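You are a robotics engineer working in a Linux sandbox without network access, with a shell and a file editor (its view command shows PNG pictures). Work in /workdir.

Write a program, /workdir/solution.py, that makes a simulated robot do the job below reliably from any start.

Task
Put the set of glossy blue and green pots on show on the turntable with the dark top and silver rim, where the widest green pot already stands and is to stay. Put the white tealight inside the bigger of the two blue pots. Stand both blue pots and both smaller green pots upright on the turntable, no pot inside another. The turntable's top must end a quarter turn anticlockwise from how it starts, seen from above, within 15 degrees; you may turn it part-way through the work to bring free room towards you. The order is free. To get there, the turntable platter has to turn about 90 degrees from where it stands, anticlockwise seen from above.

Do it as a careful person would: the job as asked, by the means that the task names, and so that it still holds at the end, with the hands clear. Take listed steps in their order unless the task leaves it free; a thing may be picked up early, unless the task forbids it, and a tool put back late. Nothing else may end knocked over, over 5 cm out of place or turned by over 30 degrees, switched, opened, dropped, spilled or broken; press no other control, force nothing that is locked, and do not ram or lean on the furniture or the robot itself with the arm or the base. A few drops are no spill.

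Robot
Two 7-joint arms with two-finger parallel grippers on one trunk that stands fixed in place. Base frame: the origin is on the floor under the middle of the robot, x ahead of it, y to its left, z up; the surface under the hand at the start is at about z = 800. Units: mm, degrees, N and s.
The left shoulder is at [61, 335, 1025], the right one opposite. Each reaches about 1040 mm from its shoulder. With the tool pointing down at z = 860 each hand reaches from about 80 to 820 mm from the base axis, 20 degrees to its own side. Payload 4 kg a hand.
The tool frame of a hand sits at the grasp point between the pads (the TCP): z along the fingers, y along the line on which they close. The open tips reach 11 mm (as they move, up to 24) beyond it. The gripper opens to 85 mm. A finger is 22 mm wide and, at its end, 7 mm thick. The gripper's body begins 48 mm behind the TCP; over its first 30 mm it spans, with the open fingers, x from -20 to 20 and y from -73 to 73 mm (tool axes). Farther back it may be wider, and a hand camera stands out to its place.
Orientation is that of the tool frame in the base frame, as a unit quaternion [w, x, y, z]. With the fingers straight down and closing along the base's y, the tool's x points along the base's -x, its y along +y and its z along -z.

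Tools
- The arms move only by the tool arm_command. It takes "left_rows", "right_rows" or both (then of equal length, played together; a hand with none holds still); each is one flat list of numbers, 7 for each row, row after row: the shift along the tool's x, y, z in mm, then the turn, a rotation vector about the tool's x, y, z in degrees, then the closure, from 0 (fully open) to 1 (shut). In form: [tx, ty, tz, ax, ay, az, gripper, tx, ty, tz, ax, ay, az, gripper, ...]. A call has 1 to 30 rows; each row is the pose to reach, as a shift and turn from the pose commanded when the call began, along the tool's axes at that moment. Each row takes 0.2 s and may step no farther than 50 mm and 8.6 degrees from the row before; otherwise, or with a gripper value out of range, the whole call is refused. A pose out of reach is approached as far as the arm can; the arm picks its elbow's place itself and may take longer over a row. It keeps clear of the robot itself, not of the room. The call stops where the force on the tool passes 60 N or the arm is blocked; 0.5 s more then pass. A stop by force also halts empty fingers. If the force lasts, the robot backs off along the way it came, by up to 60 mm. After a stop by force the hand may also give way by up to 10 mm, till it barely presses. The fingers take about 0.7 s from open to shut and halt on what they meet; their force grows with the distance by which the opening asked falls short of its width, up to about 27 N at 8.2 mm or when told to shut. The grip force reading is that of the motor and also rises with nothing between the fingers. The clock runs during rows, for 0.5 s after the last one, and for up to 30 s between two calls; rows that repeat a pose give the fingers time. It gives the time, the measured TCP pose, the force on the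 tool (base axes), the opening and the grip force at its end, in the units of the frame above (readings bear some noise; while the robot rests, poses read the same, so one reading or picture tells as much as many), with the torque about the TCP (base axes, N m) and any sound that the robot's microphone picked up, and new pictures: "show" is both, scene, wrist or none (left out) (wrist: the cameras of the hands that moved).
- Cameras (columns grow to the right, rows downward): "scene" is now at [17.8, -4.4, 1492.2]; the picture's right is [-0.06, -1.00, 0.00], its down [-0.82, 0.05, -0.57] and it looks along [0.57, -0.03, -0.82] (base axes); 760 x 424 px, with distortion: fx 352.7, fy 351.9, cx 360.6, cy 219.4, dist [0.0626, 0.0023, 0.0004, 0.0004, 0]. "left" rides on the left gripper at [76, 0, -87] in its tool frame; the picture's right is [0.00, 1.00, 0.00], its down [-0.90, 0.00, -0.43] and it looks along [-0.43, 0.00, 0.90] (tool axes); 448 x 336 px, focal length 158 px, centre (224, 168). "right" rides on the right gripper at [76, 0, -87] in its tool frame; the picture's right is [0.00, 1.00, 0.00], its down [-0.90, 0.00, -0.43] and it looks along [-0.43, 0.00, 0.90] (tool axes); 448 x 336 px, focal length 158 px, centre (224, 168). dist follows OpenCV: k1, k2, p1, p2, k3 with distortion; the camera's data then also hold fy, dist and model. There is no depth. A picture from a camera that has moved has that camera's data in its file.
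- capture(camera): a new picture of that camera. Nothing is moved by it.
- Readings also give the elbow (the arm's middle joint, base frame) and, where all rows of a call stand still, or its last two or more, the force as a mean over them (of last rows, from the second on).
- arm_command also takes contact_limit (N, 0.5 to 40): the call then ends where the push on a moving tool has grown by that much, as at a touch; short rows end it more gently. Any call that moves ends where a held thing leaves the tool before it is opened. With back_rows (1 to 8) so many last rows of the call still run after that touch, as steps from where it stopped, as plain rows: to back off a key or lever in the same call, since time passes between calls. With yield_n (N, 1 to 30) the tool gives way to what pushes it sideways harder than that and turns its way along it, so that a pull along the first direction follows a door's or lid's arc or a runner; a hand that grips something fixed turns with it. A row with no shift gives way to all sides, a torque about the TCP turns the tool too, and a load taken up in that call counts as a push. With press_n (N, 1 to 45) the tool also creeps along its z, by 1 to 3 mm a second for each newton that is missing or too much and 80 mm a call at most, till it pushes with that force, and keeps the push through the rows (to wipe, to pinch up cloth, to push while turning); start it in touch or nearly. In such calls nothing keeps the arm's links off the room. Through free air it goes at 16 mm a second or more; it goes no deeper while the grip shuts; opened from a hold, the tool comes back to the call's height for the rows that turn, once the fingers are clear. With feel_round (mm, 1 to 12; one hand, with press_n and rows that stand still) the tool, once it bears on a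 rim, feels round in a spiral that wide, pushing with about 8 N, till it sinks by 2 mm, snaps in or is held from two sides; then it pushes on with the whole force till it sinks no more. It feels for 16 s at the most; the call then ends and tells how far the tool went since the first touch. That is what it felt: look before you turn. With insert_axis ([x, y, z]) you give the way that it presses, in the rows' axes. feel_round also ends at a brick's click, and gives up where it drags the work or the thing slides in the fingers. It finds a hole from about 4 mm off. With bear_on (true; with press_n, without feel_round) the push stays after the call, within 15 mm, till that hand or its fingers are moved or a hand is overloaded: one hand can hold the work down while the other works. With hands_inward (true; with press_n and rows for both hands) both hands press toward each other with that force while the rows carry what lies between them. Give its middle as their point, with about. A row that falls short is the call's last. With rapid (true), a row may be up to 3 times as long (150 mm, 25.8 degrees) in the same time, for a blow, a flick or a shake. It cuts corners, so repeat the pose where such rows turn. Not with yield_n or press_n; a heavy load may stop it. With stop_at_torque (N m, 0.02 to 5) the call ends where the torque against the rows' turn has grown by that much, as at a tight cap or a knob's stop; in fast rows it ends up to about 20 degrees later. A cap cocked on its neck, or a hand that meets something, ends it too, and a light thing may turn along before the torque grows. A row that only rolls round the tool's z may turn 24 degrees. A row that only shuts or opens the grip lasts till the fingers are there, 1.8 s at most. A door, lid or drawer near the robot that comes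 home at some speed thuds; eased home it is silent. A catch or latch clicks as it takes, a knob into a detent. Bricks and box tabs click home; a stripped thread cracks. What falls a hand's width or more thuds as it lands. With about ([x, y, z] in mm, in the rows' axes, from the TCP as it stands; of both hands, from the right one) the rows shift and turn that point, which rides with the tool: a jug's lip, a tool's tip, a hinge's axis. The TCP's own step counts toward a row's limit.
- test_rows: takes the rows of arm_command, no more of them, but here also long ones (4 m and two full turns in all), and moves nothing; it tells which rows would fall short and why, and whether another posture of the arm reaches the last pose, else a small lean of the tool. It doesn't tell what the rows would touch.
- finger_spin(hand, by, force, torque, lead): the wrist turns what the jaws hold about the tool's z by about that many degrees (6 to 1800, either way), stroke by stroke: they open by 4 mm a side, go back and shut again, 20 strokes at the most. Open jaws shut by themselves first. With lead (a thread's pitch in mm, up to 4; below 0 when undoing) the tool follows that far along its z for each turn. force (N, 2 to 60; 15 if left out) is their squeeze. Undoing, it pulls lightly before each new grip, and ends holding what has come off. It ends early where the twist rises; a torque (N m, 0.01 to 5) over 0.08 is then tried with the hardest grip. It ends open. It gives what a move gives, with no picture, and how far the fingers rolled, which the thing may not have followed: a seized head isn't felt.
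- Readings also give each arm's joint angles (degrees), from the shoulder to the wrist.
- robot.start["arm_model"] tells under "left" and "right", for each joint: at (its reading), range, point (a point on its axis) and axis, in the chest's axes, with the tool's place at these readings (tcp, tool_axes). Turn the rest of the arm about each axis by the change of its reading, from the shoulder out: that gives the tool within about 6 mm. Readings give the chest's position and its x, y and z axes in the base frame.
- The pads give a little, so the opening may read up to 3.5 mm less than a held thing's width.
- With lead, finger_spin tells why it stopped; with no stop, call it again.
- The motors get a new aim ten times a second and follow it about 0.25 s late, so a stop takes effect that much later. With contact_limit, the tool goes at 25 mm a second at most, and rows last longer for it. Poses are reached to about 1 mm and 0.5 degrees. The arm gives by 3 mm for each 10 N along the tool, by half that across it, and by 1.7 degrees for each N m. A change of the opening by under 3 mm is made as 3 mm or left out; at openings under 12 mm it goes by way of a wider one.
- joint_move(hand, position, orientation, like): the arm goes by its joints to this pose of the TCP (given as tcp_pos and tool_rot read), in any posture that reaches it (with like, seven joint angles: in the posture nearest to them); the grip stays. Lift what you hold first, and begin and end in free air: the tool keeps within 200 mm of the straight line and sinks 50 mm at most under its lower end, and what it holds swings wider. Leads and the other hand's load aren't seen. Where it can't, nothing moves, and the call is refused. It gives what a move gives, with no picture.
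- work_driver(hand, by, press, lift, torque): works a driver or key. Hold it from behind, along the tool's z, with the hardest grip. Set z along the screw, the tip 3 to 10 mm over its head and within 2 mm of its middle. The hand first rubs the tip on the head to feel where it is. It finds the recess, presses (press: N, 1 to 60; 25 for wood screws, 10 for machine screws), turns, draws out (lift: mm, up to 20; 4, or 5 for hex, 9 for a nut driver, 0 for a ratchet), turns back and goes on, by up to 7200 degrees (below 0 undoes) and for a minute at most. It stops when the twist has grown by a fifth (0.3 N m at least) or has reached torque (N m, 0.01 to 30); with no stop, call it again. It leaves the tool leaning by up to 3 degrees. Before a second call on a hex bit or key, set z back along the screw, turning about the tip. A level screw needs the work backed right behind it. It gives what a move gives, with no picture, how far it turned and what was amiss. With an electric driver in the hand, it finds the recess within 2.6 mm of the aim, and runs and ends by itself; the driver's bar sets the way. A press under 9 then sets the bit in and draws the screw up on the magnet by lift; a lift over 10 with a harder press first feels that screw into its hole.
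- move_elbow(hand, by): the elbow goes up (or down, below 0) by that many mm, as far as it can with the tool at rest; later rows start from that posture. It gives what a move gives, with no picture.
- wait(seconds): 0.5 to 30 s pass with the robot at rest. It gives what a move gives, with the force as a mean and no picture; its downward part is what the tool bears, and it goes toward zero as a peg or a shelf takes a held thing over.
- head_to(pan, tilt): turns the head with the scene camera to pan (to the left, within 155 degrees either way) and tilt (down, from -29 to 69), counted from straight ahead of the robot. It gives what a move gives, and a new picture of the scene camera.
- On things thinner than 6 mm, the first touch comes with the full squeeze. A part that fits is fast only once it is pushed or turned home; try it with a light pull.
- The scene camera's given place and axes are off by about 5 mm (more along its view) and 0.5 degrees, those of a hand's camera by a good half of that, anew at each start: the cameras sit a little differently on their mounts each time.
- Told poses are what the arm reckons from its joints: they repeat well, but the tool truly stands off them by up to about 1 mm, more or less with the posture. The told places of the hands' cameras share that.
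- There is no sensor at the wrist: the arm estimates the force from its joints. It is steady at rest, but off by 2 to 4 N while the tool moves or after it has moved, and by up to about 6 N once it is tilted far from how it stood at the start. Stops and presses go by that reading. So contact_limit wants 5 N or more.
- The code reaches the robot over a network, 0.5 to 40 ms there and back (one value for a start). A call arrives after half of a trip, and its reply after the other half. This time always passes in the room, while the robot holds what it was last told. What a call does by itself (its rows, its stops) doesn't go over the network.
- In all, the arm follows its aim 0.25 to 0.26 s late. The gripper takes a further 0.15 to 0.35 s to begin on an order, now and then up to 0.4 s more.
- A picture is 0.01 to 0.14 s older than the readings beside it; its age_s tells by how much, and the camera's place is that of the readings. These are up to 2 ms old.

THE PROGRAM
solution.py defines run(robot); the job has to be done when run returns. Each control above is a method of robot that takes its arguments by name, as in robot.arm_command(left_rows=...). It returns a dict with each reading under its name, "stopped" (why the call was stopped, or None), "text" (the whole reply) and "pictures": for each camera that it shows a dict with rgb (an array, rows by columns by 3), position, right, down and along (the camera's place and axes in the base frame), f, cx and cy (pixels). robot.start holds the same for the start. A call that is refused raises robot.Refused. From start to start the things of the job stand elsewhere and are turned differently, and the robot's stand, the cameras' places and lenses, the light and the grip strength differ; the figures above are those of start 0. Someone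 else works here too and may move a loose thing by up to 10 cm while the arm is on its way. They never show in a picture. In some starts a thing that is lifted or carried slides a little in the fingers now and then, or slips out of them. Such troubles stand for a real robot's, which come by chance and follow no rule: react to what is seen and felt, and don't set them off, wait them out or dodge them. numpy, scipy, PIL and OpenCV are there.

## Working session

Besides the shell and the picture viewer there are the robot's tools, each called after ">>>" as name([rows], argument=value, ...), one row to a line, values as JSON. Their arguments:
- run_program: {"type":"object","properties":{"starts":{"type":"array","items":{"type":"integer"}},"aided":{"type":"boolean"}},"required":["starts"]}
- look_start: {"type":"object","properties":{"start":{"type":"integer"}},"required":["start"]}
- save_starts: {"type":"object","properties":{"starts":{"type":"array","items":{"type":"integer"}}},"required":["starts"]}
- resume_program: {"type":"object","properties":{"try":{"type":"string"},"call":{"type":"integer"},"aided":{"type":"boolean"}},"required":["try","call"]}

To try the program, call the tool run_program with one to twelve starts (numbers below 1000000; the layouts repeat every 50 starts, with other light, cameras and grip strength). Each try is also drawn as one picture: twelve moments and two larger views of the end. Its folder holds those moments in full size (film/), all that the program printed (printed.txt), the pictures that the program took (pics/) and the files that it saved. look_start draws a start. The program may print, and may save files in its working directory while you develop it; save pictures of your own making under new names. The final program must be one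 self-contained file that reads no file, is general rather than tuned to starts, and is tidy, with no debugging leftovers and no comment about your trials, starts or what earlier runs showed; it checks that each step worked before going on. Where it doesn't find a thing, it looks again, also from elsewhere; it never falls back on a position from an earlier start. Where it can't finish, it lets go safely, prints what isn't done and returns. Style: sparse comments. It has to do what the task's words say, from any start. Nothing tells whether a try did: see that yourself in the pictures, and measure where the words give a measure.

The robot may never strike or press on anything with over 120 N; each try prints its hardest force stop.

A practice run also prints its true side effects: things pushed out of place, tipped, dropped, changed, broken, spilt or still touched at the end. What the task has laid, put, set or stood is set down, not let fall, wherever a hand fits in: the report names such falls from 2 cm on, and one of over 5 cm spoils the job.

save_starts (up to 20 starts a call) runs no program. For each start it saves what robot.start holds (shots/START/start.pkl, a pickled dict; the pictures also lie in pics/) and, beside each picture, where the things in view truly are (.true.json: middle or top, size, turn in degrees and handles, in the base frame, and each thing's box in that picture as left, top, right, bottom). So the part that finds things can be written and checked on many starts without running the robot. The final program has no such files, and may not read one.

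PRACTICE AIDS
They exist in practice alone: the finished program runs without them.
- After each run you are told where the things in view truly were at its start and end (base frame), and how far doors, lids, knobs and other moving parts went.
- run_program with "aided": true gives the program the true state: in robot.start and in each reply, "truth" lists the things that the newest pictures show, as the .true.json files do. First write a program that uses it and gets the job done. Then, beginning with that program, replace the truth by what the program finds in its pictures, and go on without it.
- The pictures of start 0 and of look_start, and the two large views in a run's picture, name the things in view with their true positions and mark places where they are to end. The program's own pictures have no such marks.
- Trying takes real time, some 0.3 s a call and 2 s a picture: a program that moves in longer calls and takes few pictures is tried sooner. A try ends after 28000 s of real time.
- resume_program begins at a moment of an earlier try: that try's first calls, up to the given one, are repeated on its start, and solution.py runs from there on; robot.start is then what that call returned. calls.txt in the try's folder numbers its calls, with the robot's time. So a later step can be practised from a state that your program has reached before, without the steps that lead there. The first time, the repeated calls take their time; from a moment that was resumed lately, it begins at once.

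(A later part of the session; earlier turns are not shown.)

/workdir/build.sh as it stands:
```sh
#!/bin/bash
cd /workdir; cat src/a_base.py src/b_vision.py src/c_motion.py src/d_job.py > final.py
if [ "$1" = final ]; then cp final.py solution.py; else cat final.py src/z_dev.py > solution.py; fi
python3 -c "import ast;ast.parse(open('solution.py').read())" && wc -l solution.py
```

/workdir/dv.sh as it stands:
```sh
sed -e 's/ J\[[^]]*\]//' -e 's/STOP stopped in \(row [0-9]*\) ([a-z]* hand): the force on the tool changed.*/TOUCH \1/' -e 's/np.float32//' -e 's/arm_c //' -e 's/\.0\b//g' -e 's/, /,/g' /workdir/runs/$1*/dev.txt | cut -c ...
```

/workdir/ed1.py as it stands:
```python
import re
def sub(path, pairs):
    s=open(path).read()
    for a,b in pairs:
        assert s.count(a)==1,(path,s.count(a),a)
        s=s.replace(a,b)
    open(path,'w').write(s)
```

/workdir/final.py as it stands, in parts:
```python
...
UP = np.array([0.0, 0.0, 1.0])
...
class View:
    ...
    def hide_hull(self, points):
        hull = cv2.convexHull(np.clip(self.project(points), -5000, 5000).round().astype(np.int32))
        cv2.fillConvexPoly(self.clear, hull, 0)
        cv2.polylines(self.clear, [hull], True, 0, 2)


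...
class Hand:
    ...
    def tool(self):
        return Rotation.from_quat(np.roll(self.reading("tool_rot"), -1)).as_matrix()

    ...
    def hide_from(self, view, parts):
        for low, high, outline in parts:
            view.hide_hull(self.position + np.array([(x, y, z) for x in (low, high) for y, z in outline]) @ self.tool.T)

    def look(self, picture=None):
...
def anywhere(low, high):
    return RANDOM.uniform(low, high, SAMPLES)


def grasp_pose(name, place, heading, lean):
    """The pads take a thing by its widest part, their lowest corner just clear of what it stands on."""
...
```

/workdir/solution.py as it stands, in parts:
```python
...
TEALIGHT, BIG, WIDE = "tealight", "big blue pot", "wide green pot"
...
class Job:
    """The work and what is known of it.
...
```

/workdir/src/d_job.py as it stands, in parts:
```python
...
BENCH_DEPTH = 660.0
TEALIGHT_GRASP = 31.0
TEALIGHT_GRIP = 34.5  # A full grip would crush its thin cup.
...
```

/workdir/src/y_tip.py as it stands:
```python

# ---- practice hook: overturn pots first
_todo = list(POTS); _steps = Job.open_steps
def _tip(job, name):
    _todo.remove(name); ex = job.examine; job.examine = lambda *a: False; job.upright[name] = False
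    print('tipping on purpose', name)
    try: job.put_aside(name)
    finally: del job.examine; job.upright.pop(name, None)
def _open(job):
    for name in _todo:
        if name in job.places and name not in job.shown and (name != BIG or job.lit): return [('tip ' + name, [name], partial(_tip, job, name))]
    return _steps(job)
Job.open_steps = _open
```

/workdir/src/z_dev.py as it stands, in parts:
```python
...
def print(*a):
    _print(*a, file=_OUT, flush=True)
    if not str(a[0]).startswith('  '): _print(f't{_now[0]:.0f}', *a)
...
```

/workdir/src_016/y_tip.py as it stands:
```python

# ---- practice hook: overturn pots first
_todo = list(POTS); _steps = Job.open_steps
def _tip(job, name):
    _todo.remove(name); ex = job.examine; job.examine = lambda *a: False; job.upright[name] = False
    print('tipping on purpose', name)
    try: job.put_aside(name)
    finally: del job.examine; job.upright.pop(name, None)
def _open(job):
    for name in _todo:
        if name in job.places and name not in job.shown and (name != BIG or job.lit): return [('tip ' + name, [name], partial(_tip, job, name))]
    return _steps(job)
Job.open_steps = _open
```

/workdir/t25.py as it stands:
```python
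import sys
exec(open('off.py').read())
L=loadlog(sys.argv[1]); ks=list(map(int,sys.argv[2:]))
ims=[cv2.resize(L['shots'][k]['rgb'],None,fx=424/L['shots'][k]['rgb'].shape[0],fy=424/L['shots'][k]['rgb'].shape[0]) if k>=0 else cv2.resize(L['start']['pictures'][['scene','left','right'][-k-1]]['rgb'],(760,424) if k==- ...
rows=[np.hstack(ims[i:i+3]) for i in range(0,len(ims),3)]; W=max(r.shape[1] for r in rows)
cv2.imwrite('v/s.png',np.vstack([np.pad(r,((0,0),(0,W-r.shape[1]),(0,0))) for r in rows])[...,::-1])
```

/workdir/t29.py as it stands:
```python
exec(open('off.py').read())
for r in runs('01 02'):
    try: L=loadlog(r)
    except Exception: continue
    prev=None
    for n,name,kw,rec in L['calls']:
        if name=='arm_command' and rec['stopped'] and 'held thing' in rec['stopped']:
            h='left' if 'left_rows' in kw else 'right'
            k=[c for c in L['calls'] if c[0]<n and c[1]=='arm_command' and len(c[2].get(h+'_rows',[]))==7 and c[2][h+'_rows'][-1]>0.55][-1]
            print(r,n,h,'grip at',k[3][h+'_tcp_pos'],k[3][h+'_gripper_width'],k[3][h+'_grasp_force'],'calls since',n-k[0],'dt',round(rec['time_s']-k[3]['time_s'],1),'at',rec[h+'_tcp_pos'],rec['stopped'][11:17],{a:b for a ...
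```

```bash
cd /workdir && sed -n 311,600p src/d_job.py
```

```text
            grasp = grasp_pose(name, start, hand.outward(start) + anywhere(-170, 170), anywhere(*leans))
            hover, lift = backed(grasp, 90), shifted(grasp, RANDOM.choice([80, 80, 200], (SAMPLES, 1)) * UP)
            return np.stack([hand.overhead(hover), hover, grasp, lift, *endings_for(hand, grasp)], 1)

        hand, route = self.begin(routes_for, [name], (2, KINDS[name].radius))
        self.pick(hand, name, route)
        self.convey(hand, raised(hand.pose, route[3, 2]), route[4])
        return hand, route[4:]

    def set_down(self, hand, name, release, z):
        self.trail.append(hand.pose)
        hand.lower(release[2])
        if not hand.holds():
            raise Setback(f"the {name} has slipped")
        if hand.position[2] > release[2] + 16:
            raise Setback(f"something is in the way of the {name}")
        hand.grip(hand.opening + 15)
        self.places[name], self.trail = foot_under(name, release, z), []
        hand.move(backed(hand.pose, 65), stride=20)
        hand.grip(OPEN)

    # ---- the steps

    def put_aside(self, name):
        """Moves a thing to a free part of the table that both arms reach.

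        An overturned pot is tipped past its side on the way, so that it rocks on to its foot.
        """
        kind, tipping = KINDS[name], self.upright.get(name) is False
        width = 330 if tipping else 200
        spots = at_height(np.c_[anywhere(max(self.front + 130, 330), 500), anywhere(-width, width)], TABLE)
        room = distance_at(self.obstacles(), spots + 24 * UP)
        spots = spots[room >= min(np.percentile(room, 80), kind.radius + 75)]

        def endings_for(hand, grasp):
            spot = RANDOM.choice(spots, SAMPLES)
            if tipping:
                release = grasp_pose(name, spot + (kind.radius - kind.waist) * UP, grasp[:, 3] + anywhere(-180, 180), -47)
            else:
                release = grasp_pose(name, spot, hand.outward(spot) + anywhere(-45, 45), grasp[:, 4])
            back = backed(release, 65)
            return shifted(release, 80 * UP), release, back, hand.overhead(back)

        leans = (58, 61) if tipping else (28, 60) if name in self.shown else (15, 45)
        hand, (_, release, _, leave) = self.carry(name, leans, endings_for)
        self.set_down(hand, name, release, TABLE)
        hand.move(leave)

    def light(self):
        """Puts the tealight into the big pot, first making room for an upright hand if need be."""
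        try:
            if BIG in self.shown:
                raise NoWay("the big blue pot is out of an upright hand's reach")
            self.insert_tealight()
        except NoWay:
            self.withdraw()
            farther = max((TEALIGHT, BIG), key=lambda name: length(self.places[name] - (420, 0, TABLE)))
            self.decoys.append(self.places[farther])
            self.put_aside(farther)

    def insert_tealight(self):
        tealight, pot = self.places[TEALIGHT], self.places[BIG]

        def routes_for(hand):
            grasp = pose(tealight + TEALIGHT_GRASP * UP, hand.outward(tealight) + anywhere(-120, 120))
            inside = pose(pot + TEALIGHT_RELEASE * UP, hand.outward(pot) + anywhere(-40, 40))
            hover, over = raised(grasp, TABLE + 110), raised(inside, TABLE + 110)
            aside = shifted(over, -65 * towards(over[:, 3]))
            return np.stack([hand.overhead(hover), hover, grasp, hover, aside, over, inside, over], 1)

        hand, route = self.begin(routes_for, [TEALIGHT, BIG], (2, KINDS[TEALIGHT].radius))
        self.pick(hand, TEALIGHT, route)
        self.convey(hand, raised(hand.pose, route[3, 2]), route[4])
        aside = self.line_up(hand)
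        self.trail.append(hand.pose)
        hand.feel_down(TABLE + TEALIGHT_RELEASE)
        if hand.position[2] > TABLE + TEALIGHT_RELEASE + 3:
            raise Setback("the tealight could not be lowered into the pot")
        # The mouth leaves the fingers little room to open: if the tealight stays, try a little higher.
        for spread in (4.2, 6.0, 9.0):
            hand.grip(hand.opening + spread)
            if not hand.take(0, OPEN, TEALIGHT_GRIP):
                break
            hand.move(shifted(hand.pose, 5 * UP))
        else:
            raise Setback("the tealight does not leave the fingers")
        self.trail = []
        hand.move(raised(hand.pose, aside[2]), stride=12)
        hand.grip(OPEN)
        hand.move(aside)
        view = hand.look()
        hand.move(hand.overhead(aside))
        self.sight(view, BIG)
        self.examine(view, BIG)
        if not self.lit:
            raise Setback("the tealight is not in the pot")

    def line_up(self, hand):
        """Brings the held tealight over the big pot, the fingers along the long way of its mouth."""
        views = []
        for attempt in range(7):
            view = hand.look()
            view.hide_balls(hand.position[None] + 22 * hand.tool[:, 2], 22.0)
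            fit, off = self.sight(view, BIG)
            if attempt == 0 and self.examine(view, BIG) or fit.yaw is None:
                raise Changed("the big blue pot is not as it was")
            views = [*views[-2:], view] if off < 4 else [view]
            if len(views) > 1:
                fit = fit_pot(views, BIG, fit.place, fit.yaw, True, 6.0)
            outward = hand.outward(fit.place)
            heading = hand.pose[3] + wrap(2 * (fit.yaw + MOUTH_AXIS + 90 - hand.pose[3])) / 2
            if abs(heading - outward) > 125:
                heading -= 180 * np.sign(heading - outward)
            over = pose(at_height(fit.place[:2] + turned(MOUTH_MIDDLE, fit.yaw), TABLE + 98), heading)
            if len(views) > 1 and length(over[:3] - hand.position) < 3 and abs(heading - hand.pose[3]) < 8:
                self.convey(hand, over)
                return shifted(raised(over, TABLE + 110), -65 * towards(heading))
            if not hand.can_follow([over, raised(over, TABLE + TEALIGHT_RELEASE)]):
                raise NoWay("the hand cannot get over the big blue pot")
            self.convey(hand, raised(over, hand.pose[2]), over)
        raise Setback("the tealight could not be lined up with the pot")

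    def show(self, name):
        """Stands a pot on the turntable, at its berth or else in any free place."""
        offsets = square(90, 3.0)
        offsets = offsets[(length(offsets) <= BERTH_RADIUS + 2) & (self.deck_room(name, self.on_deck(offsets)) > 14)]
        if not len(offsets):
            raise Setback("there is no room on the turntable")
        berth = BERTH_RADIUS * towards(bearing(self.shown[WIDE]) + BERTHS[name])
        spots = self.on_deck(offsets[np.argsort(length(offsets - berth))])

        def endings_for(spots, hand, grasp):
            spot = RANDOM.choice(spots, SAMPLES)
            release = grasp_pose(name, spot, hand.outward(spot) + anywhere(-45, 45), grasp[:, 4])
            over, way, offset = shifted(release, 62 * UP), towards(release[:, 3]), spot[:, :2] - self.middle
            along = (way * offset).sum(1)
            via = shifted(over, -way * (along + np.sqrt(along ** 2 + 215 ** 2 - length(offset) ** 2))[:, None])
            return via, over, release, backed(release, 65), np.tile(self.vantage(hand), (SAMPLES, 1))

        try:
            hand, ending = self.carry(name, (28, 60), partial(endings_for, spots[:1]))
        except NoWay:
            hand, ending = self.carry(name, (28, 60), partial(endings_for, spots))
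        _, over, release, _, leave = ending
        view = hand.look()
        view.hide_balls(backed(hand.pose, -9)[None, :3], KINDS[name].radius + 8)
        self.spot_pots(view)
        if (self.deck_room(name, foot_under(name, release, DECK)) < 5
                or hand.room(ending[None], self.obstacles([name]), (0, KINDS[name].radius), 1) < 0):
            raise Changed(f"the place for the {name} is no longer free")
        self.convey(hand, over)
        self.set_down(hand, name, release, DECK)
        view = hand.look()
        self.sight(view, name)
        self.examine(view, name)
        hand.move(leave)
        self.inspect(hand.look())

    def turn_platter(self):
        """Pinches the platter's rim with a level hand and leads it round in strokes."""
        angle = wrap(QUARTER - self.turn)
        count = int(abs(angle) / 50) + 1
        stroke = angle / count

        def at_rim(where, roll, gap=0.0, z=DECK - 6):
            return pose(at_height(self.middle + (DECK_RADIUS + 3 + gap) * towards(where), z), where - 180, 90, roll)

        def routes_for(_):
            first, roll = anywhere(150, 210) - stroke / 2, RANDOM.choice([-90, 90], SAMPLES)
            arc = [at_rim(first + t * stroke, roll) for t in (0, 0.5, 1)]
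            stops = [at_rim(first, roll, 60), *arc, at_rim(first + stroke, roll, 60)] * count
            routes = np.stack([at_rim(first, roll, 130, SAFE_HEIGHT + 40), at_rim(first, roll, 60, DECK + 40), *stops,
                               at_rim(first + stroke, roll, 130, SAFE_HEIGHT + 40)], 1)
            free = np.ones(SAMPLES, bool)
            for k, (name, offset) in itertools.product(range(count), self.shown.items()):
                tip = (DECK_RADIUS - 20) * towards(first - self.turn - k * stroke)
                free &= length(tip - offset) > KINDS[name].radius + 18
            return routes[free]

        hand, route = self.begin(routes_for, ["platter", *self.shown])
        first, roll = route[2, 3] + 180, route[2, 5]
        hand.grip(48)
        hand.move(route[1])
        for _ in range(count):
            hand.move(at_rim(first, roll, 60), at_rim(first, roll, 35))
            hand.move(at_rim(first, roll), stride=5, contact_limit=1.5 * TOUCH)
            if not hand.take(6, 17):
                raise Setback("the platter's rim is not in the grip")
            stopped = hand.follow(at_rim(first + stroke * np.r_[0.01, 0.04:0.97:0.046, 0.99, 1], roll), 40)
            self.turn += hand.pose[3] + 180 - first
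            hand.grip(48)
            if stopped:
                raise Setback(stopped)
            hand.move(at_rim(first + stroke, roll, 60), stride=20)
        hand.move(route[-1])
        hand.grip(OPEN)
        self.inspect(self.visit(self.vantage).look())

    def check(self):
        """A pot that shows on the turntable from neither side is searched for anew."""
        lost = set(self.shown) - self.tour() - {WIDE}
        for name in lost:
            del self.shown[name], self.places[name]
        if lost:
            raise Setback("not seen on the turntable: " + ", ".join(sorted(lost)))

    # ---- the whole

    def open_steps(self):
        """What is left to do, in order: (wording, things needed, action)."""
        def steps_for(names, wording, action):
            return [(wording.format(name), [name], partial(action, name)) for name in names]

        def showing(names):
            unshown = [name for name in names if name not in self.shown or length(self.shown[name]) > DECK_RADIUS - 25]
            return steps_for(unshown, "stand the {} on the turntable", self.show)

        steps = steps_for([name for name in POTS if name in self.places and name not in self.upright],
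                          "look into the {}", self.peek)
        steps += steps_for([name for name in POTS if self.upright.get(name) is False],
                           "set the {} upright", self.put_aside)
        if not self.lit:
            steps.append(("put the tealight into the big blue pot", [TEALIGHT, BIG], self.light))
        steps += showing(list(BERTHS)[:2])
        if abs(wrap(self.turn - QUARTER)) > 7:
            steps.append(("turn the platter a quarter turn", [], self.turn_platter))
        return steps + showing(list(BERTHS)[2:])

    def withdraw(self):
        """Puts a load back where it came from, lets go and lifts the hands clear."""
        for hand in self.body.hands:
            if hand.pose is None or hand.position[2] > SAFE_HEIGHT - 10 and hand.aim == OPEN:
                continue
            if hand.least_width is not None and hand.take(8, OPEN, hand.aim):
                if self.trail:
                    hand.follow([*self.trail[:0:-1], shifted(self.trail[0], 45 * UP)], 30)
                    hand.lower(self.trail[0][2])
                hand.grip(hand.opening + 20)
            self.trail = []
            hand.follow([backed(hand.pose, 60)], 20)
            hand.grip(OPEN)
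            hand.follow([hand.overhead(hand.pose)], 40)

    def work(self):
        pictures = self.body.readings["pictures"]
        first_views = [self.body.overview(pictures["scene"]), *(h.look(pictures[h.side]) for h in self.body.hands)]
        tries, surveyed, blocked, checked = Counter(), False, False, False
        while tries["setback"] < 4 * ATTEMPTS:
            needed = []
            try:
                self.withdraw()
                if not surveyed:
                    self.survey(() if tries else first_views, blocked)
                    surveyed = True
                steps = [step for step in self.open_steps() if tries[step[0]] < ATTEMPTS]
                if steps:
                    wording, needed, action = steps[0]
                    tries[wording] += 1
                    checked = False
                    if missing := [name for name in needed if name not in self.places]:
                        raise Setback(f"the {missing[0]} was not found")
                    action()
                elif checked:
                    return
                else:
                    self.check()
                    checked = True
            except Setback as setback:
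                print(f"Looking again: {setback}.")
                tries["setback"] += 1
                if not isinstance(setback, Changed):
                    surveyed, blocked = False, isinstance(setback, NoWay)
                    self.upright = {name: known for name, known in self.upright.items() if name not in needed}


def run(robot):
    job = Job(robot)
    try:
        job.work()
    finally:
        with suppress(Setback):
            job.withdraw()
            for hand in job.body.hands:
                job.park(hand)
    left = [wording for wording, _, _ in job.open_steps()]
    print("Not done: " + "; ".join(left) + "." if left else f"Done; the platter has turned {job.turn:.0f} degrees.")
```

```bash
cd /workdir && ./dv.sh 021_start52 200 | grep -B18 -A14 Looking
```

```text
   route right ['small green pot'] room [14.8] [[475,80,826,11,42,0],[787,-10,951,19,42,0]]
  #120 r t222 p[415.2,68.1,892.2] w84.8 el1364 F[-0.2,1.1,-2.6]  
  #121 shot 29 right
   locate small green pot ([486.6,78.6,800],0.93,None,'err',[-0.4,-1.4],3,'up',0.29)
  #122 r t223 p[444.7,70.1,866.6] w84.8 el1346 F[-2.5,0.9,-2]  
  #123 shot 30 right
   locate small green pot ([487,79.1,800],0.91,None,'err',[-0,-0.9],3,'up',0.21)
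  #124 r t226 p[481.3,77.1,826] w84.8 el1313 F[-1.1,1.4,-2.7]  
  #125 shot 31 right
   locate small green pot ([486.8,79.3,800],0.98,None,'err',[-0.2,-0.7],3,'up',0.27)
  #126 r t229 p[480.9,77.7,825.4] w50.4 el1313 F[-0.6,0.6,-1.4]  
  #127 r t230 p[480.5,77.8,906.3] w49.9 el1360 F[-0.9,1.6,-2.1]  
  #128 r t232 p[664.7,-53,1012.2] w49.9 el1377 F[0.4,2.9,-3]  
  #129 shot 32 right
   inspect [879.5,-1.8] err [-0.2,-1.8] turn 92.4 {'wide gree': [-0,1],'big blue ': [3,-1],'middle gr': [5,-2],'small blu': [1,-2]}
  #130 r t234 p[786.9,-9.8,1013.3] w49.9 el1295 F[-1,1,-2.6]  
  #131 r t236 p[786.2,-10.7,970.9] w49.9 el1288 F[0.1,0.4,-2.8]  
  #132 r t238 p[788.3,-9.2,967.3] w49.9 el1286 F[-0.3,1.3,-2.1] TOUCH row 9
Looking again: something is in the way of the small green pot.
  #133 r t239 p[788.3,-9.6,967.3] w49.9 el1286 F[-0.1,1.1,-2.5]  
  #134 r t243 p[479,76.9,872.2] w49.9 el1345 F[-0.2,1,-2.1]  
  #135 r t245 p[481.8,78.5,846.1] w49.9 el1329 F[0.1,0.5,-1.4]  
  #136 r t247 p[481,78,842.1] w49.9 el1326 F[0.6,0.4,-1.3] TOUCH row 6
  #137 r t248 p[480.9,77.5,842] w49.9 el1326 F[-0.3,1.1,-2.3] TOUCH row 4
  #138 r t249 p[480.9,77.5,841.9] w69.9 el1326 F[-0.1,1.2,-2.8]  
  #139 r t251 p[440.4,69.2,886.6] w69.9 el1361 F[0.4,2.3,-3.2]  
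  #140 r t252 p[440.5,69.1,886.5] w84.8 el1361 F[0.4,2.3,-3.1]  
  #141 r t254 p[441,70.2,1085.2] w84.8 el1422 F[-0.2,-0.4,-3.4]  
  #142 joint r t259 p[330.3,-620,1164.8] w84.8 el1369 F[-0.7,1.3,-1.7]  
  #143 shot 33 scene
  #144 shot 34 left
  #145 shot 35 right
  #146 joint r t263 p[662.1,-90.5,1085.1] w84.8 el1418 F[-0.6,1.1,-2.4]  
```

```bash
cd /workdir && cp -r src src_021 && python3 - <<'E'
from ed1 import sub
sub('src/d_job.py',[
("""                release = grasp_pose(name, spot + (kind.radius - kind.waist) * UP, grasp[:, 3] + anywhere(-180, 180), -47)
""","""                on_side = spot + (kind.radius - kind.waist) * UP
                release = grasp_pose(name, on_side, grasp[:, 3] + anywhere(-180, 180), -47)
"""),
("release[2] + 16:","release[2] + 19:"),
])
sub('src/c_motion.py',[
("""            view.hide_hull(self.position + np.array([(x, y, z) for x in (low, high) for y, z in outline]) @ self.tool.T)
""","""            corners = np.array([(x, y, z) for x in (low, high) for y, z in outline])
            view.hide_hull(self.position + corners @ self.tool.T)
""")])
E
./build.sh final; awk 'length>120{print FILENAME": "FNR": "length}' final.py
python3 - <<'E'
import ast,re,collections
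src=open('/workdir/final.py').read()
t=ast.parse(src)
names=collections.Counter(re.findall(r'[A-Za-z_]\w*',src))
for n in ast.walk(t):
    if isinstance(n,(ast.FunctionDef,ast.ClassDef)) and names[n.name]<2: print('unused',n.name)
    if isinstance(n,ast.Assign):
        for x in ast.walk(n):
            if isinstance(x,ast.Name) and isinstance(x.ctx,ast.Store) and names[x.id]<2: print('unused var',x.id)
    if isinstance(n,ast.FunctionDef):
        st={x.id for x in ast.walk(n) if isinstance(x,ast.Name) and isinstance(x.ctx,ast.Store)}|{a.arg for a in n.args.args}
        ld={x.id for x in ast.walk(n) if isinstance(x,ast.Name) and isinstance(x.ctx,ast.Load)}
        if st-ld-{'_','self'}: print(n.name,st-ld)
E
python3 t29.py 2>&1 | tail -30
```

```text
1501 solution.py
unused run
012_start1 123 right grip at [399.2, 38.9, 826.1] 51.2 26.0 calls since 1 dt 1.3 at [400.6, 39.4, 906.4] row 3  {}
012_start5 123 right grip at [382.0, -231.3, 825.9] 50.8 44.2 calls since 1 dt 1.5 at [381.2, -233.0, 906.0] row 3  {}
015_start6 18 right grip at [400.9, -328.4, 831.6] 37.3 34.9 calls since 2 dt 3.0 at [346.6, -140.1, 909.8] row 7  {}
018_start21 43 right grip at [261.0, -174.8, 828.4] 71.1 36.8 calls since 1 dt 1.3 at [260.6, -175.5, 908.1] row 3  {}
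018_start21 134 right grip at [430.4, 361.9, 826.2] 51.7 36.9 calls since 1 dt 1.4 at [430.4, 360.9, 905.6] row 3  {}
018_start22 65 right grip at [441.5, 49.4, 826.1] 60.8 41.8 calls since 2 dt 1.9 at [451.9, 42.0, 911.2] row 1  {}
020_start24 64 right grip at [349.8, 351.0, 823.9] 62.3 28.0 calls since 1 dt 1.2 at [349.3, 351.1, 903.6] row 3  {}
020_start25 65 right grip at [301.1, 210.9, 824.9] 60.7 26.9 calls since 2 dt 1.8 at [313.1, 202.3, 908.4] row 1  {}
020_start25 90 right grip at [297.6, 228.2, 825.6] 60.7 26.9 calls since 1 dt 1.3 at [297.5, 228.1, 904.2] row 3  {}
020_start25 159 right grip at [374.1, 314.6, 826.1] 55.5 26.6 calls since 1 dt 1.2 at [373.6, 315.4, 906.0] row 3  {}
```

```bash
cd /workdir && cat > src/y_deck.py <<'E'

# ---- practice hook: peek at and re-pick pots from the deck
_extra = [('peek', BIG), ('show', BIG), ('peek', 'middle green pot'), ('put_aside', 'middle green pot'), ('show', 'small blue pot')]
_steps2 = Job.open_steps
def _do(job, item):
    _extra.remove(item); print('on purpose', *item); getattr(job, item[0])(item[1])
def _open2(job):
    for item in _extra:
        if item[1] in job.shown: return [(' '.join(item), [item[1]], partial(_do, job, item))]
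    return _steps2(job)
Job.open_steps = _open2
E
./build.sh && cat src/y_deck.py >> solution.py; ls; cat dv.sh
```

```text
1578 solution.py
bblue.pkl
build.sh
cp.sh
dump.py
dv.sh
e.py
e1.py
e2.py
e3.py
e4.py
e5.py
e6.py
ed1.py
final.py
kin0.py
lib0.py
off.py
pics
runs
shapefit.pkl
sheet.py
shots
solution.py
src
src_012
src_016
src_021
start0
sv.py
t1.py
t10.py
t11.py
t12.py
t13.py
t14.py
t15.py
t16.py
t17.py
t18.py
t19.py
t2.py
t20.py
t21.py
t22.py
t23.py
t24.py
t25.py
t26.py
t27.py
t28.py
t29.py
t3.py
t30.py
t4.py
t5.py
t6.py
t7.py
t8.py
t9.py
tr.py
v
vis0.py
sed -e 's/ J\[[^]]*\]//' -e 's/STOP stopped in \(row [0-9]*\) ([a-z]* hand): the force on the tool changed.*/TOUCH \1/' -e 's/np.float32//' -e 's/arm_c //' -e 's/\.0\b//g' -e 's/, /,/g' /workdir/runs/$1*/dev.txt | cut -c1-${2:-220}
```

>>> run_program(starts=[3,11], aided=true)

```text
start 3: the program ran to its end; ended at 495 s after 300 calls; force stops 0; side effects: none; picture: runs/022_start3/film.png
truly, at the start (base frame, mm): tealight middle [222.0, -510.0, 808.0], turned 130.0 degrees; large round pot middle [346.0, -607.0, 827.0], turned 34.0 degrees; top of the turntable top [830.0, -50.0, 925.0], turned -90.0 degrees; small round pot middle [385.0, -22.0, 821.0], turned -20.0 degrees; small round pot middle [262.0, 95.0, 821.0], turned 34.0 degrees; turntable platter middle [830.0, -50.0, 919.0], turned to -0.0 degrees (shut 0.0, open 90.0); slant-mouthed pot middle [370.0, -299.0, 818.0], turned -140.0 degrees; wooden rib middle [530.0, 0.0, 803.0], turned -20.0 degrees; drill clutch ring middle [613.0, 358.0, 958.0], turned to 320.4 degrees (shut 0.0, open 320.0); drill direction selector middle [568.0, 354.0, 932.0], slid to 4.0 (shut -4.0, open 4.0); drill trigger middle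 [587.0, 354.0, 915.0], slid to -0.0 (shut 0.0, open 8.0); drill chuck with its bit middle [650.0, 365.0, 958.0], turned to 0.0 degrees (shut 0.0, open 90.0); cordless drill middle [558.0, 349.0, 893.0], turned 10.0 degrees; rolling pin middle [485.0, -390.0, 828.0], turned -90.0 degrees; wide round pot middle [903.0, -17.0, 952.0], turned -98.0 degrees; turntable base middle [830.0, -50.0, 851.0], turned -90.0 degrees
truly, at the end (base frame, mm): tealight middle [917.0, -46.0, 938.0], turned -72.0 degrees; large round pot middle [918.0, -46.0, 952.0], turned 124.0 degrees; top of the turntable top [830.0, -50.0, 925.0], turned -1.0 degrees; small round pot middle [873.0, -125.0, 946.0], turned 109.0 degrees; small round pot middle [788.0, -127.0, 946.0], turned -53.0 degrees; turntable platter middle [830.0, -50.0, 919.0], turned to 88.6 degrees (shut 0.0, open 90.0); slant-mouthed pot middle [743.0, -54.0, 943.0], turned -160.0 degrees; water bowl middle [320.0, 630.0, 831.0], turned -90.0 degrees; wheel speed dial middle [470.0, 572.0, 854.0], turned to 0.0 degrees (shut 0.0, open 240.0); wheel direction switch middle [471.0, 738.0, 850.0], slid to -0.0 (shut 0.0, open 12.0); bisque test tile middle [470.0, -670.0, 804.0], turned -90.0 degrees; plain leather-hard cup middle [700.0, 660.0, 997.0], turned -90.0 degrees; liner brush middle [333.0, -810.0, 805.0], turned -89.0 degrees; bisque test tile middle [470.0, -770.0, 804.0], turned -90.0 degrees; stirring stick middle [250.0, -810.0, 802.0], turned -92.0 degrees; mop brush middle [300.0, -810.0, 805.0], turned -92.0 degrees
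truly, parts that move: turntable platter turns from 0 (shut) to 90 (open) degrees: -0 at the start, -0 to 88.8 on the way, 88.6 at the end; drill clutch ring turns from 0 (shut) to 320 (open) degrees: 320.4 at the start, 320.4 to 320.4 on the way, 320.4 at the end; drill direction selector slides from -4 (shut) to 4 (open) mm: 4 at the start, 4 to 4 on the way, 4 at the end; drill trigger slides from 0 (shut) to 8 (open) mm: -0 at the start, -0 to -0 on the way, -0 at the end; drill chuck with its bit turns from 0 (shut) to 90 (open) degrees: 0 at the start, 0 to 0 on the way, 0 at the end; wheel speed dial turns from 0 (shut) to 240 (open) degrees: 0 at the start, 0 to 0 on the way, 0 at the end; wheel head turns from 0 (shut) to 90 (open) degrees: -0 at the start, -0 to -0 on the way, -0 at the end; wheel direction switch slides from 0 (shut) to 12 (open) mm: -0 at the start, -0 to -0 on the way, -0 at the end
t27 Looking again: the tealight has been moved.
t93 on purpose peek big blue pot
t98 on purpose show big blue pot
t165 on purpose peek middle green pot
t169 on purpose put_aside middle green pot
t324 on purpose show small blue pot
t374 Looking again: stopped in row 6 (right hand): the held thing left the tool; the commanded pose is now the measured one.
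t495 Done; the platter has turned 90 degrees.

start 11: the program ran to its end; ended at 405 s after 246 calls; force stops 0; side effects: none; picture: runs/022_start11/film.png
truly, at the start (base frame, mm): tealight middle [358.0, -381.0, 808.0], turned 52.0 degrees; large round pot middle [306.0, -191.0, 827.0], turned 83.0 degrees; top of the turntable top [880.0, 0.0, 925.0], turned -90.0 degrees; small round pot middle [464.0, -77.0, 821.0], turned 57.0 degrees; small round pot middle [294.0, 278.0, 821.0], turned -31.0 degrees; turntable platter middle [880.0, 0.0, 919.0], turned to -0.0 degrees (shut 0.0, open 90.0); slant-mouthed pot middle [403.0, 17.0, 818.0], turned -170.0 degrees; wooden rib middle [533.0, 222.0, 803.0], turned -20.0 degrees; rolling pin middle [535.0, -340.0, 828.0], turned -90.0 degrees; cordless drill middle [608.0, 399.0, 893.0], turned 10.0 degrees; drill clutch ring middle [663.0, 408.0, 958.0], turned to 320.4 degrees (shut 0.0, open 320.0); drill chuck with its bit middle [700.0, 415.0, 958.0], turned to 0.0 degrees (shut 0.0, open 90.0); cut-out clay disc middle [630.0, -330.0, 809.0], turned -90.0 degrees; cut-out clay disc middle [650.0, -310.0, 809.0], turned -90.0 degrees; scrap dish middle [650.0, -330.0, 818.0], turned -90.0 degrees; cut-out clay disc middle [650.0, -350.0, 809.0], turned -90.0 degrees
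truly, at the end (base frame, mm): tealight middle [967.0, 7.0, 938.0], turned 113.0 degrees; large round pot middle [968.0, 8.0, 952.0], turned 97.0 degrees; top of the turntable top [880.0, 0.0, 925.0], turned -2.0 degrees; small round pot middle [924.0, -76.0, 946.0], turned -153.0 degrees; small round pot middle [836.0, -81.0, 946.0], turned -102.0 degrees; turntable platter middle [880.0, 0.0, 919.0], turned to 88.1 degrees (shut 0.0, open 90.0); slant-mouthed pot middle [793.0, -7.0, 943.0], turned 118.0 degrees; water bowl middle [370.0, 680.0, 831.0], turned -90.0 degrees; wheel speed dial middle [520.0, 622.0, 854.0], turned to 0.0 degrees (shut 0.0, open 240.0); stirring stick middle [300.0, -760.0, 802.0], turned -92.0 degrees; liner brush middle [383.0, -760.0, 805.0], turned -89.0 degrees; mop brush middle [350.0, -760.0, 805.0], turned -92.0 degrees; round brush middle [416.0, -760.0, 805.0], turned -86.0 degrees; wheel direction switch middle [521.0, 788.0, 850.0], slid to -0.0 (shut 0.0, open 12.0); water spray bottle trigger middle [479.0, -951.0, 980.0], turned to -0.0 degrees (shut 0.0, open 20.0); bisque test tile middle [520.0, -620.0, 804.0], turned -90.0 degrees
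truly, parts that move: turntable platter turns from 0 (shut) to 90 (open) degrees: -0 at the start, -0.8 to 88.7 on the way, 88.1 at the end; drill clutch ring turns from 0 (shut) to 320 (open) degrees: 320.4 at the start, 320.4 to 320.4 on the way, 320.4 at the end; drill chuck with its bit turns from 0 (shut) to 90 (open) degrees: 0 at the start, 0 to 0 on the way, 0 at the end; wheel speed dial turns from 0 (shut) to 240 (open) degrees: 0 at the start, 0 to 0 on the way, 0 at the end; wheel direction switch slides from 0 (shut) to 12 (open) mm: -0 at the start, -0 to -0 on the way, -0 at the end; wheel power switch slides from 0 (shut) to 12 (open) mm: -0 at the start, -0 to -0 on the way, -0 at the end; water spray bottle trigger turns from 0 (shut) to 20 (open) degrees: -0 at the start, -0 to -0 on the way, -0 at the end; drill direction selector slides from -4 (shut) to 4 (open) mm: 4 at the start, 4 to 4 on the way, 4 at the end
t81 on purpose peek big blue pot
t85 on purpose show big blue pot
t147 on purpose peek middle green pot
t151 on purpose put_aside middle green pot
t314 on purpose show small blue pot
t405 Done; the platter has turned 91 degrees.
```

```bash
cd /workdir && ./build.sh && cat src/y_tip.py >> solution.py
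```

```text
1578 solution.py
```

>>> run_program(starts=[10], aided=true)

```text
start 10: the program ran to its end; ended at 637 s after 329 calls; force stops 0; side effects: none; picture: runs/023_start10/film.png
truly, at the start (base frame, mm): tealight middle [364.0, -546.0, 808.0], turned 11.0 degrees; large round pot middle [332.0, -349.0, 827.0], turned 170.0 degrees; top of the turntable top [880.0, 0.0, 925.0], turned -90.0 degrees; small round pot middle [335.0, -48.0, 821.0], turned 27.0 degrees; small round pot middle [492.0, -47.0, 821.0], turned 171.0 degrees; turntable platter middle [880.0, 0.0, 919.0], turned to -0.0 degrees (shut 0.0, open 90.0); slant-mouthed pot middle [315.0, -246.0, 818.0], turned 169.0 degrees; rolling pin middle [535.0, -340.0, 828.0], turned -90.0 degrees; wooden rib middle [580.0, 55.0, 803.0], turned -20.0 degrees; cut-out clay disc middle [630.0, -330.0, 809.0], turned -90.0 degrees; cut-out clay disc middle [650.0, -310.0, 809.0], turned -90.0 degrees; scrap dish middle [650.0, -330.0, 818.0], turned -90.0 degrees
truly, at the end (base frame, mm): tealight middle [967.0, 1.0, 938.0], turned -103.0 degrees; large round pot middle [968.0, 1.0, 952.0], turned -116.0 degrees; top of the turntable top [880.0, 0.0, 925.0], turned -3.0 degrees; small round pot middle [919.0, -76.0, 946.0], turned -22.0 degrees; small round pot middle [833.0, -73.0, 946.0], turned -24.0 degrees; turntable platter middle [880.0, 0.0, 919.0], turned to 87.0 degrees (shut 0.0, open 90.0); slant-mouthed pot middle [792.0, 0.0, 943.0], turned 117.0 degrees; stirring stick middle [300.0, -760.0, 802.0], turned -92.0 degrees; liner brush middle [383.0, -760.0, 805.0], turned -89.0 degrees; mop brush middle [350.0, -760.0, 805.0], turned -92.0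 degrees; round brush middle [416.0, -760.0, 805.0], turned -86.0 degrees; bisque test tile middle [520.0, -620.0, 804.0], turned -90.0 degrees; water spray bottle trigger middle [479.0, -951.0, 980.0], turned to -0.0 degrees (shut 0.0, open 20.0); bisque test tile middle [520.0, -720.0, 804.0], turned -90.0 degrees; drill direction selector middle [618.0, 404.0, 932.0], slid to 4.0 (shut -4.0, open 4.0); drill clutch ring middle [663.0, 408.0, 958.0], turned to 320.4 degrees (shut 0.0, open 320.0)
truly, parts that move: turntable platter turns from 0 (shut) to 90 (open) degrees: -0 at the start, -0 to 87.2 on the way, 87 at the end; wheel speed dial turns from 0 (shut) to 240 (open) degrees: 0 at the start, 0 to 0 on the way, 0 at the end; drill direction selector slides from -4 (shut) to 4 (open) mm: 4 at the start, 4 to 4 on the way, 4 at the end; drill clutch ring turns from 0 (shut) to 320 (open) degrees: 320.4 at the start, 320.4 to 320.4 on the way, 320.4 at the end; water spray bottle trigger turns from 0 (shut) to 20 (open) degrees: -0 at the start, -0 to -0 on the way, -0 at the end; wheel direction switch slides from 0 (shut) to 12 (open) mm: -0 at the start, -0 to -0 on the way, -0 at the end; drill chuck with its bit turns from 0 (shut) to 90 (open) degrees: 0 at the start, 0 to 0 on the way, 0 at the end; drill trigger slides from 0 (shut) to 8 (open) mm: -0 at the start, -0 to -0 on the way, -0 at the end
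t15 tipping on purpose small blue pot
t52 tipping on purpose middle green pot
t87 tipping on purpose small green pot
t320 Looking again: the tealight could not be lowered into the pot.
t366 tipping on purpose big blue pot
t637 Done; the platter has turned 89 degrees.
```

```bash
cd /workdir && ./dv.sh 023_start10 200 | grep -B26 -A40 Looking
```

```text
   locate small green pot ([443.8,-98.6,800],0.96,None,'err',[-0.2,-0.6],74,'up',0.21)
   plans left 0 [] 0.0s
   plans right 120 36.3 0.7s
  #147 joint r t304 p[363.5,-545.2,1085.7] w84.7 el1441 F[0.5,-0.3,-3.2]  
   route right ['tealight','big blue pot'] room [45.1] [[364,-544,831,18,0,0],[335,-352,910,36,0,0]]
  #149 r t305 p[363,-542.6,909.1] w85.2 el1423 F[-2,-0.2,-2.7]  
  #150 shot 28 right
   locate tealight ([363.5,-546,800],0.61,None,'err',[-0.5,0],11,'up',False)
   locate tealight ([363.5,-546,800],0.61,None,'err',[-0.5,0],11,'up',False)
  #151 r t306 p[363.1,-546.3,885.9] w84.7 el1417 F[-1.9,-1,-0.6]  
  #152 shot 29 right
   locate tealight ([363.5,-546,800],0.65,None,'err',[-0.5,0],11,'up',False)
  #153 r t309 p[363.4,-546.2,831.4] w84.7 el1398 F[-0.6,0.1,-0.9]  
  #154 shot 30 right
   locate tealight ([364.5,-546,800],0.67,None,'err',[0.5,0],11,'up',False)
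  #155 r t311 p[363.3,-546.2,831.5] w37.2 el1398 F[-0.8,0,-0.8]  
  #156 r t312 p[364.5,-545.4,910.7] w37.2 el1423 F[-1.7,-0.4,-3.9]  
  #157 r t314 p[281.7,-390,909.9] w37.2 el1445 F[-1.1,0.2,-1.9]  
  #158 shot 31 right
   locate big blue pot ([332.3,-347.3,800],0.92,169,'err',[0.3,1.7],170,'up',0.11)
  #160 r t315 p[326.5,-349.3,910.6] w37.2 el1442 F[-2.6,0.2,-2.4]  
  #161 r t316 p[326.5,-350.8,898.1] w37.2 el1441 F[1.2,-0.4,-2]  
  #162 shot 32 right
   locate big blue pot ([331.5,-345.8,800],0.95,-176,'err',[-0.5,3.2],170,'up',-1)
  #163 r t317 p[327.4,-349.3,897.7] w37.2 el1441 F[0.6,0.4,-2.3]  
  #164 r t320 p[326.4,-349.2,878.7] w34.1 el1437 F[-0.3,0.9,0] STOP stopped in row 11 (right hand): the held thing left the tool; the commanded pose is now the measured one 
Looking again: the tealight could not be lowered into the pot.
  #165 r t320 p[326.4,-349.1,878.6] w34.1 el1437 F[-0.4,1,0.1]  
  #166 r t322 p[325.9,-349.6,939.4] w34.1 el1445 F[-0.8,0,-2.9]  
  #167 r t323 p[326,-349.6,939.3] w85.2 el1445 F[-0.7,0.2,-3]  
  #168 r t324 p[326.1,-349.2,1084.5] w85.2 el1443 F[-1.2,1.1,-2.6]  
  #169 joint r t327 p[329.8,-620.8,1165.1] w85.2 el1445 F[-1.9,0.6,-1.7]  
  #170 shot 33 scene
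  #171 shot 34 left
  #172 shot 35 right
  #173 joint r t332 p[663.9,-86.9,1084.9] w85.2 el1420 F[-1.1,-0.8,-1.3]  
  #174 shot 36 right
   inspect [880.8,0.2] err [0,-1] turn 0 {'wide gree': [3,-0]}
  #175 joint r t335 p[450.6,-150.8,1085.2] w85.2 el1445 F[-0.1,2.1,-1.7]  
  #176 shot 37 right
  #177 joint r t339 p[330.6,-619.5,1165.4] w85.2 el1382 F[-1.1,0.4,-1.9]  
  #178 joint l t342 p[450.2,150,1085] w84.7 el1440 F[2.5,-1.3,-2.4]  
  #179 shot 38 left
  #180 joint l t345 p[329.8,620.3,1165.2] w84.7 el1390 F[3.2,-3,1]  
  #181 joint r t348 p[450.8,-480.4,1085.2] w85.2 el1425 F[-2.7,1.6,-1.1]  
  #182 shot 39 right
  #183 joint r t352 p[329.7,-620,1165.1] w85.2 el1394 F[-1.2,0.5,-3.8]  
  #184 joint l t354 p[450.4,479.5,1085.3] w84.7 el1425 F[1.1,-2.2,-0.4]  
  #185 shot 40 left
  #186 joint l t358 p[450.6,-0.4,1084.9] w84.7 el1429 F[-0.1,-0.7,-0.9]  
  #187 shot 41 left
   survey {'wide green pot': [954.1,30.6,925],'big blue pot': [334.2,-346.7,800],'small blue pot': [475.4,329.6,800],'middle green pot': [368,52.8,800],'small green pot': [443.5,-96.4,800]} 5.8s
   plans left 120 49.8 0.1s
   plans right 120 43.3 0.1s
  #188 joint l t363 p[280.2,-231.5,1085.2] w84.7 el1372 F[2.6,0.1,-2.1]  
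   route left [] room [108.9] [[280,-231,1085,-64,10,0],[288,-253,952,-64,10,0]]
  #190 l t365 p[286.7,-252.5,952.2] w84.7 el1343 F[0.3,1.3,-1.5]  
  #191 shot 42 left
  #192 l t366 p[281.1,-230.6,1084.3] w84.7 el1371 F[1.4,0.8,-2.8]  
   locate big blue pot ([332.1,-348.3,800],0.96,169,'err',[0.1,0.7],170,'up',0.11)
tipping on purpose big blue pot
   plans left 84 31.6 1.0s
   plans right 120 33.5 0.6s
  #193 joint l t372 p[330,620.1,1164.8] w84.7 el1354 F[2.5,-3.4,-0.7]  
  #194 joint r t380 p[348.4,-270.1,1084.7] w85.2 el1386 F[-1.6,-0.6,-3.7]  
   route right ['big blue pot'] room [37.4] [[333,-346,828,-102,58,0],[353,281,840,-67,-47,0]]
  #196 r t382 p[347.8,-271.2,875.1] w85.2 el1287 F[-1.3,-0.4,-0.8]  
```

```bash
cd /workdir && python3 t25.py 023_start10 30 31 32 && python3 - <<'E'
import pickle,glob
L=pickle.load(open('runs/023_start10/log.pkl','rb'))
for n,name,kw,rec in L['calls']:
    if 154<=n<=167:
        tr=rec.get('truth'); tr=(tr['things'] if isinstance(tr,dict) else tr) or []
        print(n,name,rec.get('right_gripper_width'),rec.get('right_grasp_force'),[(t['name'],t['centre'],t.get('tilt')) for t in tr if t['name'] in('tealight','large round pot')], {k:v for k,v in rec.items() if 'sound' in k or 'heard' in k})
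E
```

```text
154 capture None None [('tealight', [364.0, -546.0, 808.0], 0), ('large round pot', [332.0, -349.0, 827.0], 0)] {}
155 arm_command 37.2 10.5 [('tealight', [364.0, -546.0, 809.0], 0), ('large round pot', [332.0, -349.0, 827.0], 0)] {}
156 arm_command 37.2 10.7 [('tealight', [365.0, -546.0, 888.0], 1), ('large round pot', [332.0, -349.0, 827.0], 0)] {}
157 arm_command 37.2 10.0 [('tealight', [282.0, -390.0, 884.0], 0), ('large round pot', [332.0, -349.0, 827.0], 0)] {}
158 capture None None [('tealight', [282.0, -390.0, 884.0], 0), ('large round pot', [332.0, -349.0, 827.0], 0)] {}
159 test_rows None None [('tealight', [282.0, -390.0, 884.0], 0), ('large round pot', [332.0, -349.0, 827.0], 0)] {}
160 arm_command 37.2 10.2 [('tealight', [327.0, -349.0, 884.0], 0), ('large round pot', [332.0, -349.0, 827.0], 0)] {}
161 arm_command 37.2 10.5 [('tealight', [327.0, -351.0, 872.0], 0), ('large round pot', [332.0, -349.0, 827.0], 0)] {}
162 capture None None [('tealight', [327.0, -351.0, 872.0], 0), ('large round pot', [332.0, -349.0, 827.0], 0)] {}
163 arm_command 37.2 9.9 [('tealight', [328.0, -349.0, 872.0], 1), ('large round pot', [332.0, -349.0, 827.0], 0)] {}
164 arm_command 34.1 0.1 [('tealight', [332.0, -349.0, 813.0], 0), ('large round pot', [332.0, -349.0, 827.0], 0)] {}
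165 arm_command 34.1 0.1 [('tealight', [332.0, -349.0, 813.0], 0), ('large round pot', [332.0, -349.0, 827.0], 0)] {}
166 arm_command 34.1 0.0 [('tealight', [332.0, -349.0, 813.0], 0), ('large round pot', [332.0, -349.0, 827.0], 0)] {}
167 arm_command 85.2 0.0 [('tealight', [332.0, -349.0, 813.0], 0), ('large round pot', [332.0, -349.0, 827.0], 0)] {}
```

View /workdir/v/s.png

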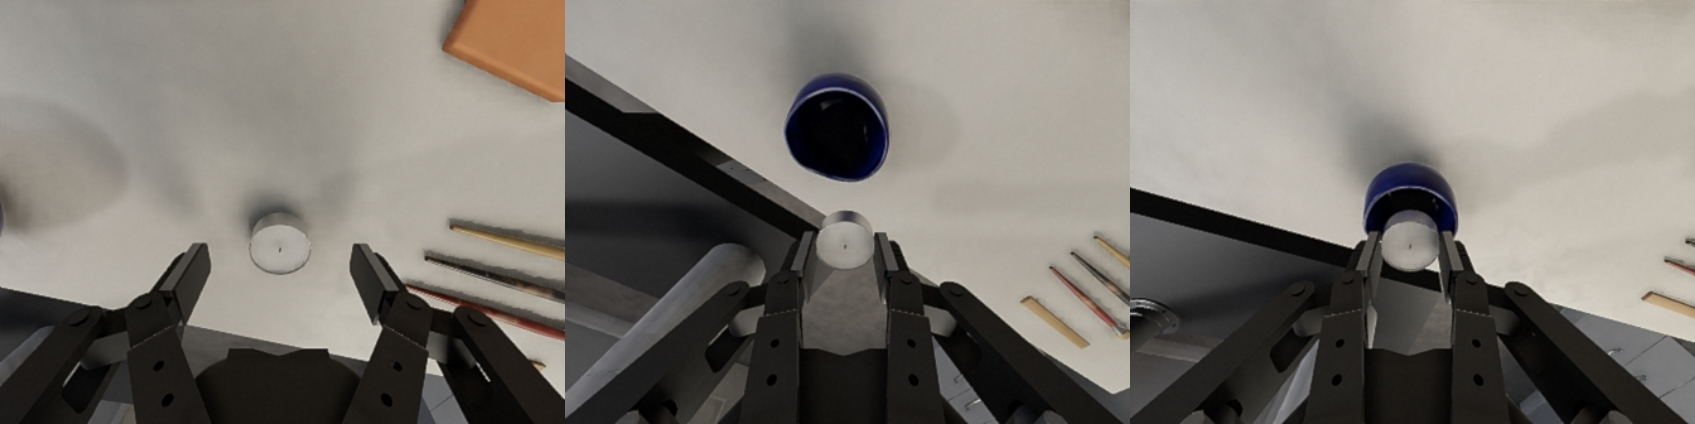

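```bash
cd /workdir && cat > t31.py <<'E'
import pickle,glob,numpy as np,os
ncar=0;runs=0
for d in sorted(glob.glob('runs/*/log.pkl')):
    run=d.split('/')[1]
    if int(run[:3])<9: continue
    try: L=pickle.load(open(d,'rb'))
    except Exception: continue
    runs+=1
    held={};out=[]
    for n,name,kw,rec in L['calls']:
        if name!='arm_command': continue
        h='left' if 'left_rows' in kw else 'right'
        tr=rec.get('truth'); tr=(tr['things'] if isinstance(tr,dict) else tr) or []
        p=np.array(rec[h+'_tcp_pos']);w=rec[h+'_gripper_width'];g=kw[h+'_rows'][6]
        closed=g>0.99 or abs(g-(1-34.5/85.2))<0.003
        if not closed or p[2]>1200: held.pop(h,None); continue
        c=[t for t in tr if ('pot' in t['name'] or t['name']=='tealight') and np.linalg.norm(np.array(t['centre'])-p)<45]
        if not c:
            if h in held: out.append((held[h][0][:5],n,'OUT',round(p[2]))); held.pop(h)
            continue
        t=min(c,key=lambda t:np.linalg.norm(np.array(t['centre'])-p)); dz=p[2]-t['centre'][2]
        if h in held and abs(dz-held[h][1])>2.2: out.append((t['name'][:5],n,round(dz-held[h][1],1),round(p[2])))
        if h not in held: ncar+=1
        held[h]=(t['name'],dz)
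    if out: print(run,' '.join('%s#%s:%s@%s'%o for o in out))
print(runs,ncar)
E
python3 t31.py
```

```text
012_start1 large#63:3.2@983 small#123:OUT@906
012_start5 slant#123:OUT@906
015_start5 teali#18:4.1@910
015_start6 teali#18:OUT@910
016_start10 slant#65:2.6@912 slant#337:-4.3@911
016_start8 small#42:2.9@915 slant#234:-4.3@912
016_start9 small#19:2.4@913 large#143:2.9@914 large#149:-2.5@873 large#215:4.0@1015
018_start18 teali#34:3.4@910 small#83:-3.5@1011
018_start21 large#43:OUT@908 small#134:OUT@906
018_start22 large#42:2.5@909 small#64:24.6@905 small#65:OUT@911
018_start23 large#20:2.3@848 large#68:3.1@1015 small#90:2.5@1010
020_start18 large#45:OUT@910
020_start20 large#28:OUT@908
020_start24 large#28:OUT@910 small#64:OUT@904
020_start25 large#29:OUT@909 small#64:OUT@906 small#90:OUT@904 small#159:OUT@906
020_start26 teali#18:2.4@906 large#46:OUT@911
020_start27 large#29:OUT@911
021_start26 large#46:OUT@910
021_start28 large#28:OUT@910
021_start29 large#29:OUT@910
021_start50 large#29:OUT@910
021_start52 large#28:OUT@909 slant#127:14.9@906 slant#164:6.4@906
021_start53 large#29:OUT@910
021_start54 large#28:OUT@910
022_start11 large#29:OUT@910
022_start3 teali#32:4.1@910 large#39:OUT@911 slant#233:OUT@970
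023_start10 small#88:6.9@912 small#111:13.0@916 slant#134:-4.2@911 teali#157:3.2@910 teali#164:OUT@879 large#204:4.3@920
42 275
```

```bash
cd /workdir && sed -i 's/^TEALIGHT_GRASP = 31.0/TEALIGHT_GRASP = 27.0/' src/d_job.py && ./build.sh
```

```text
1578 solution.py
```

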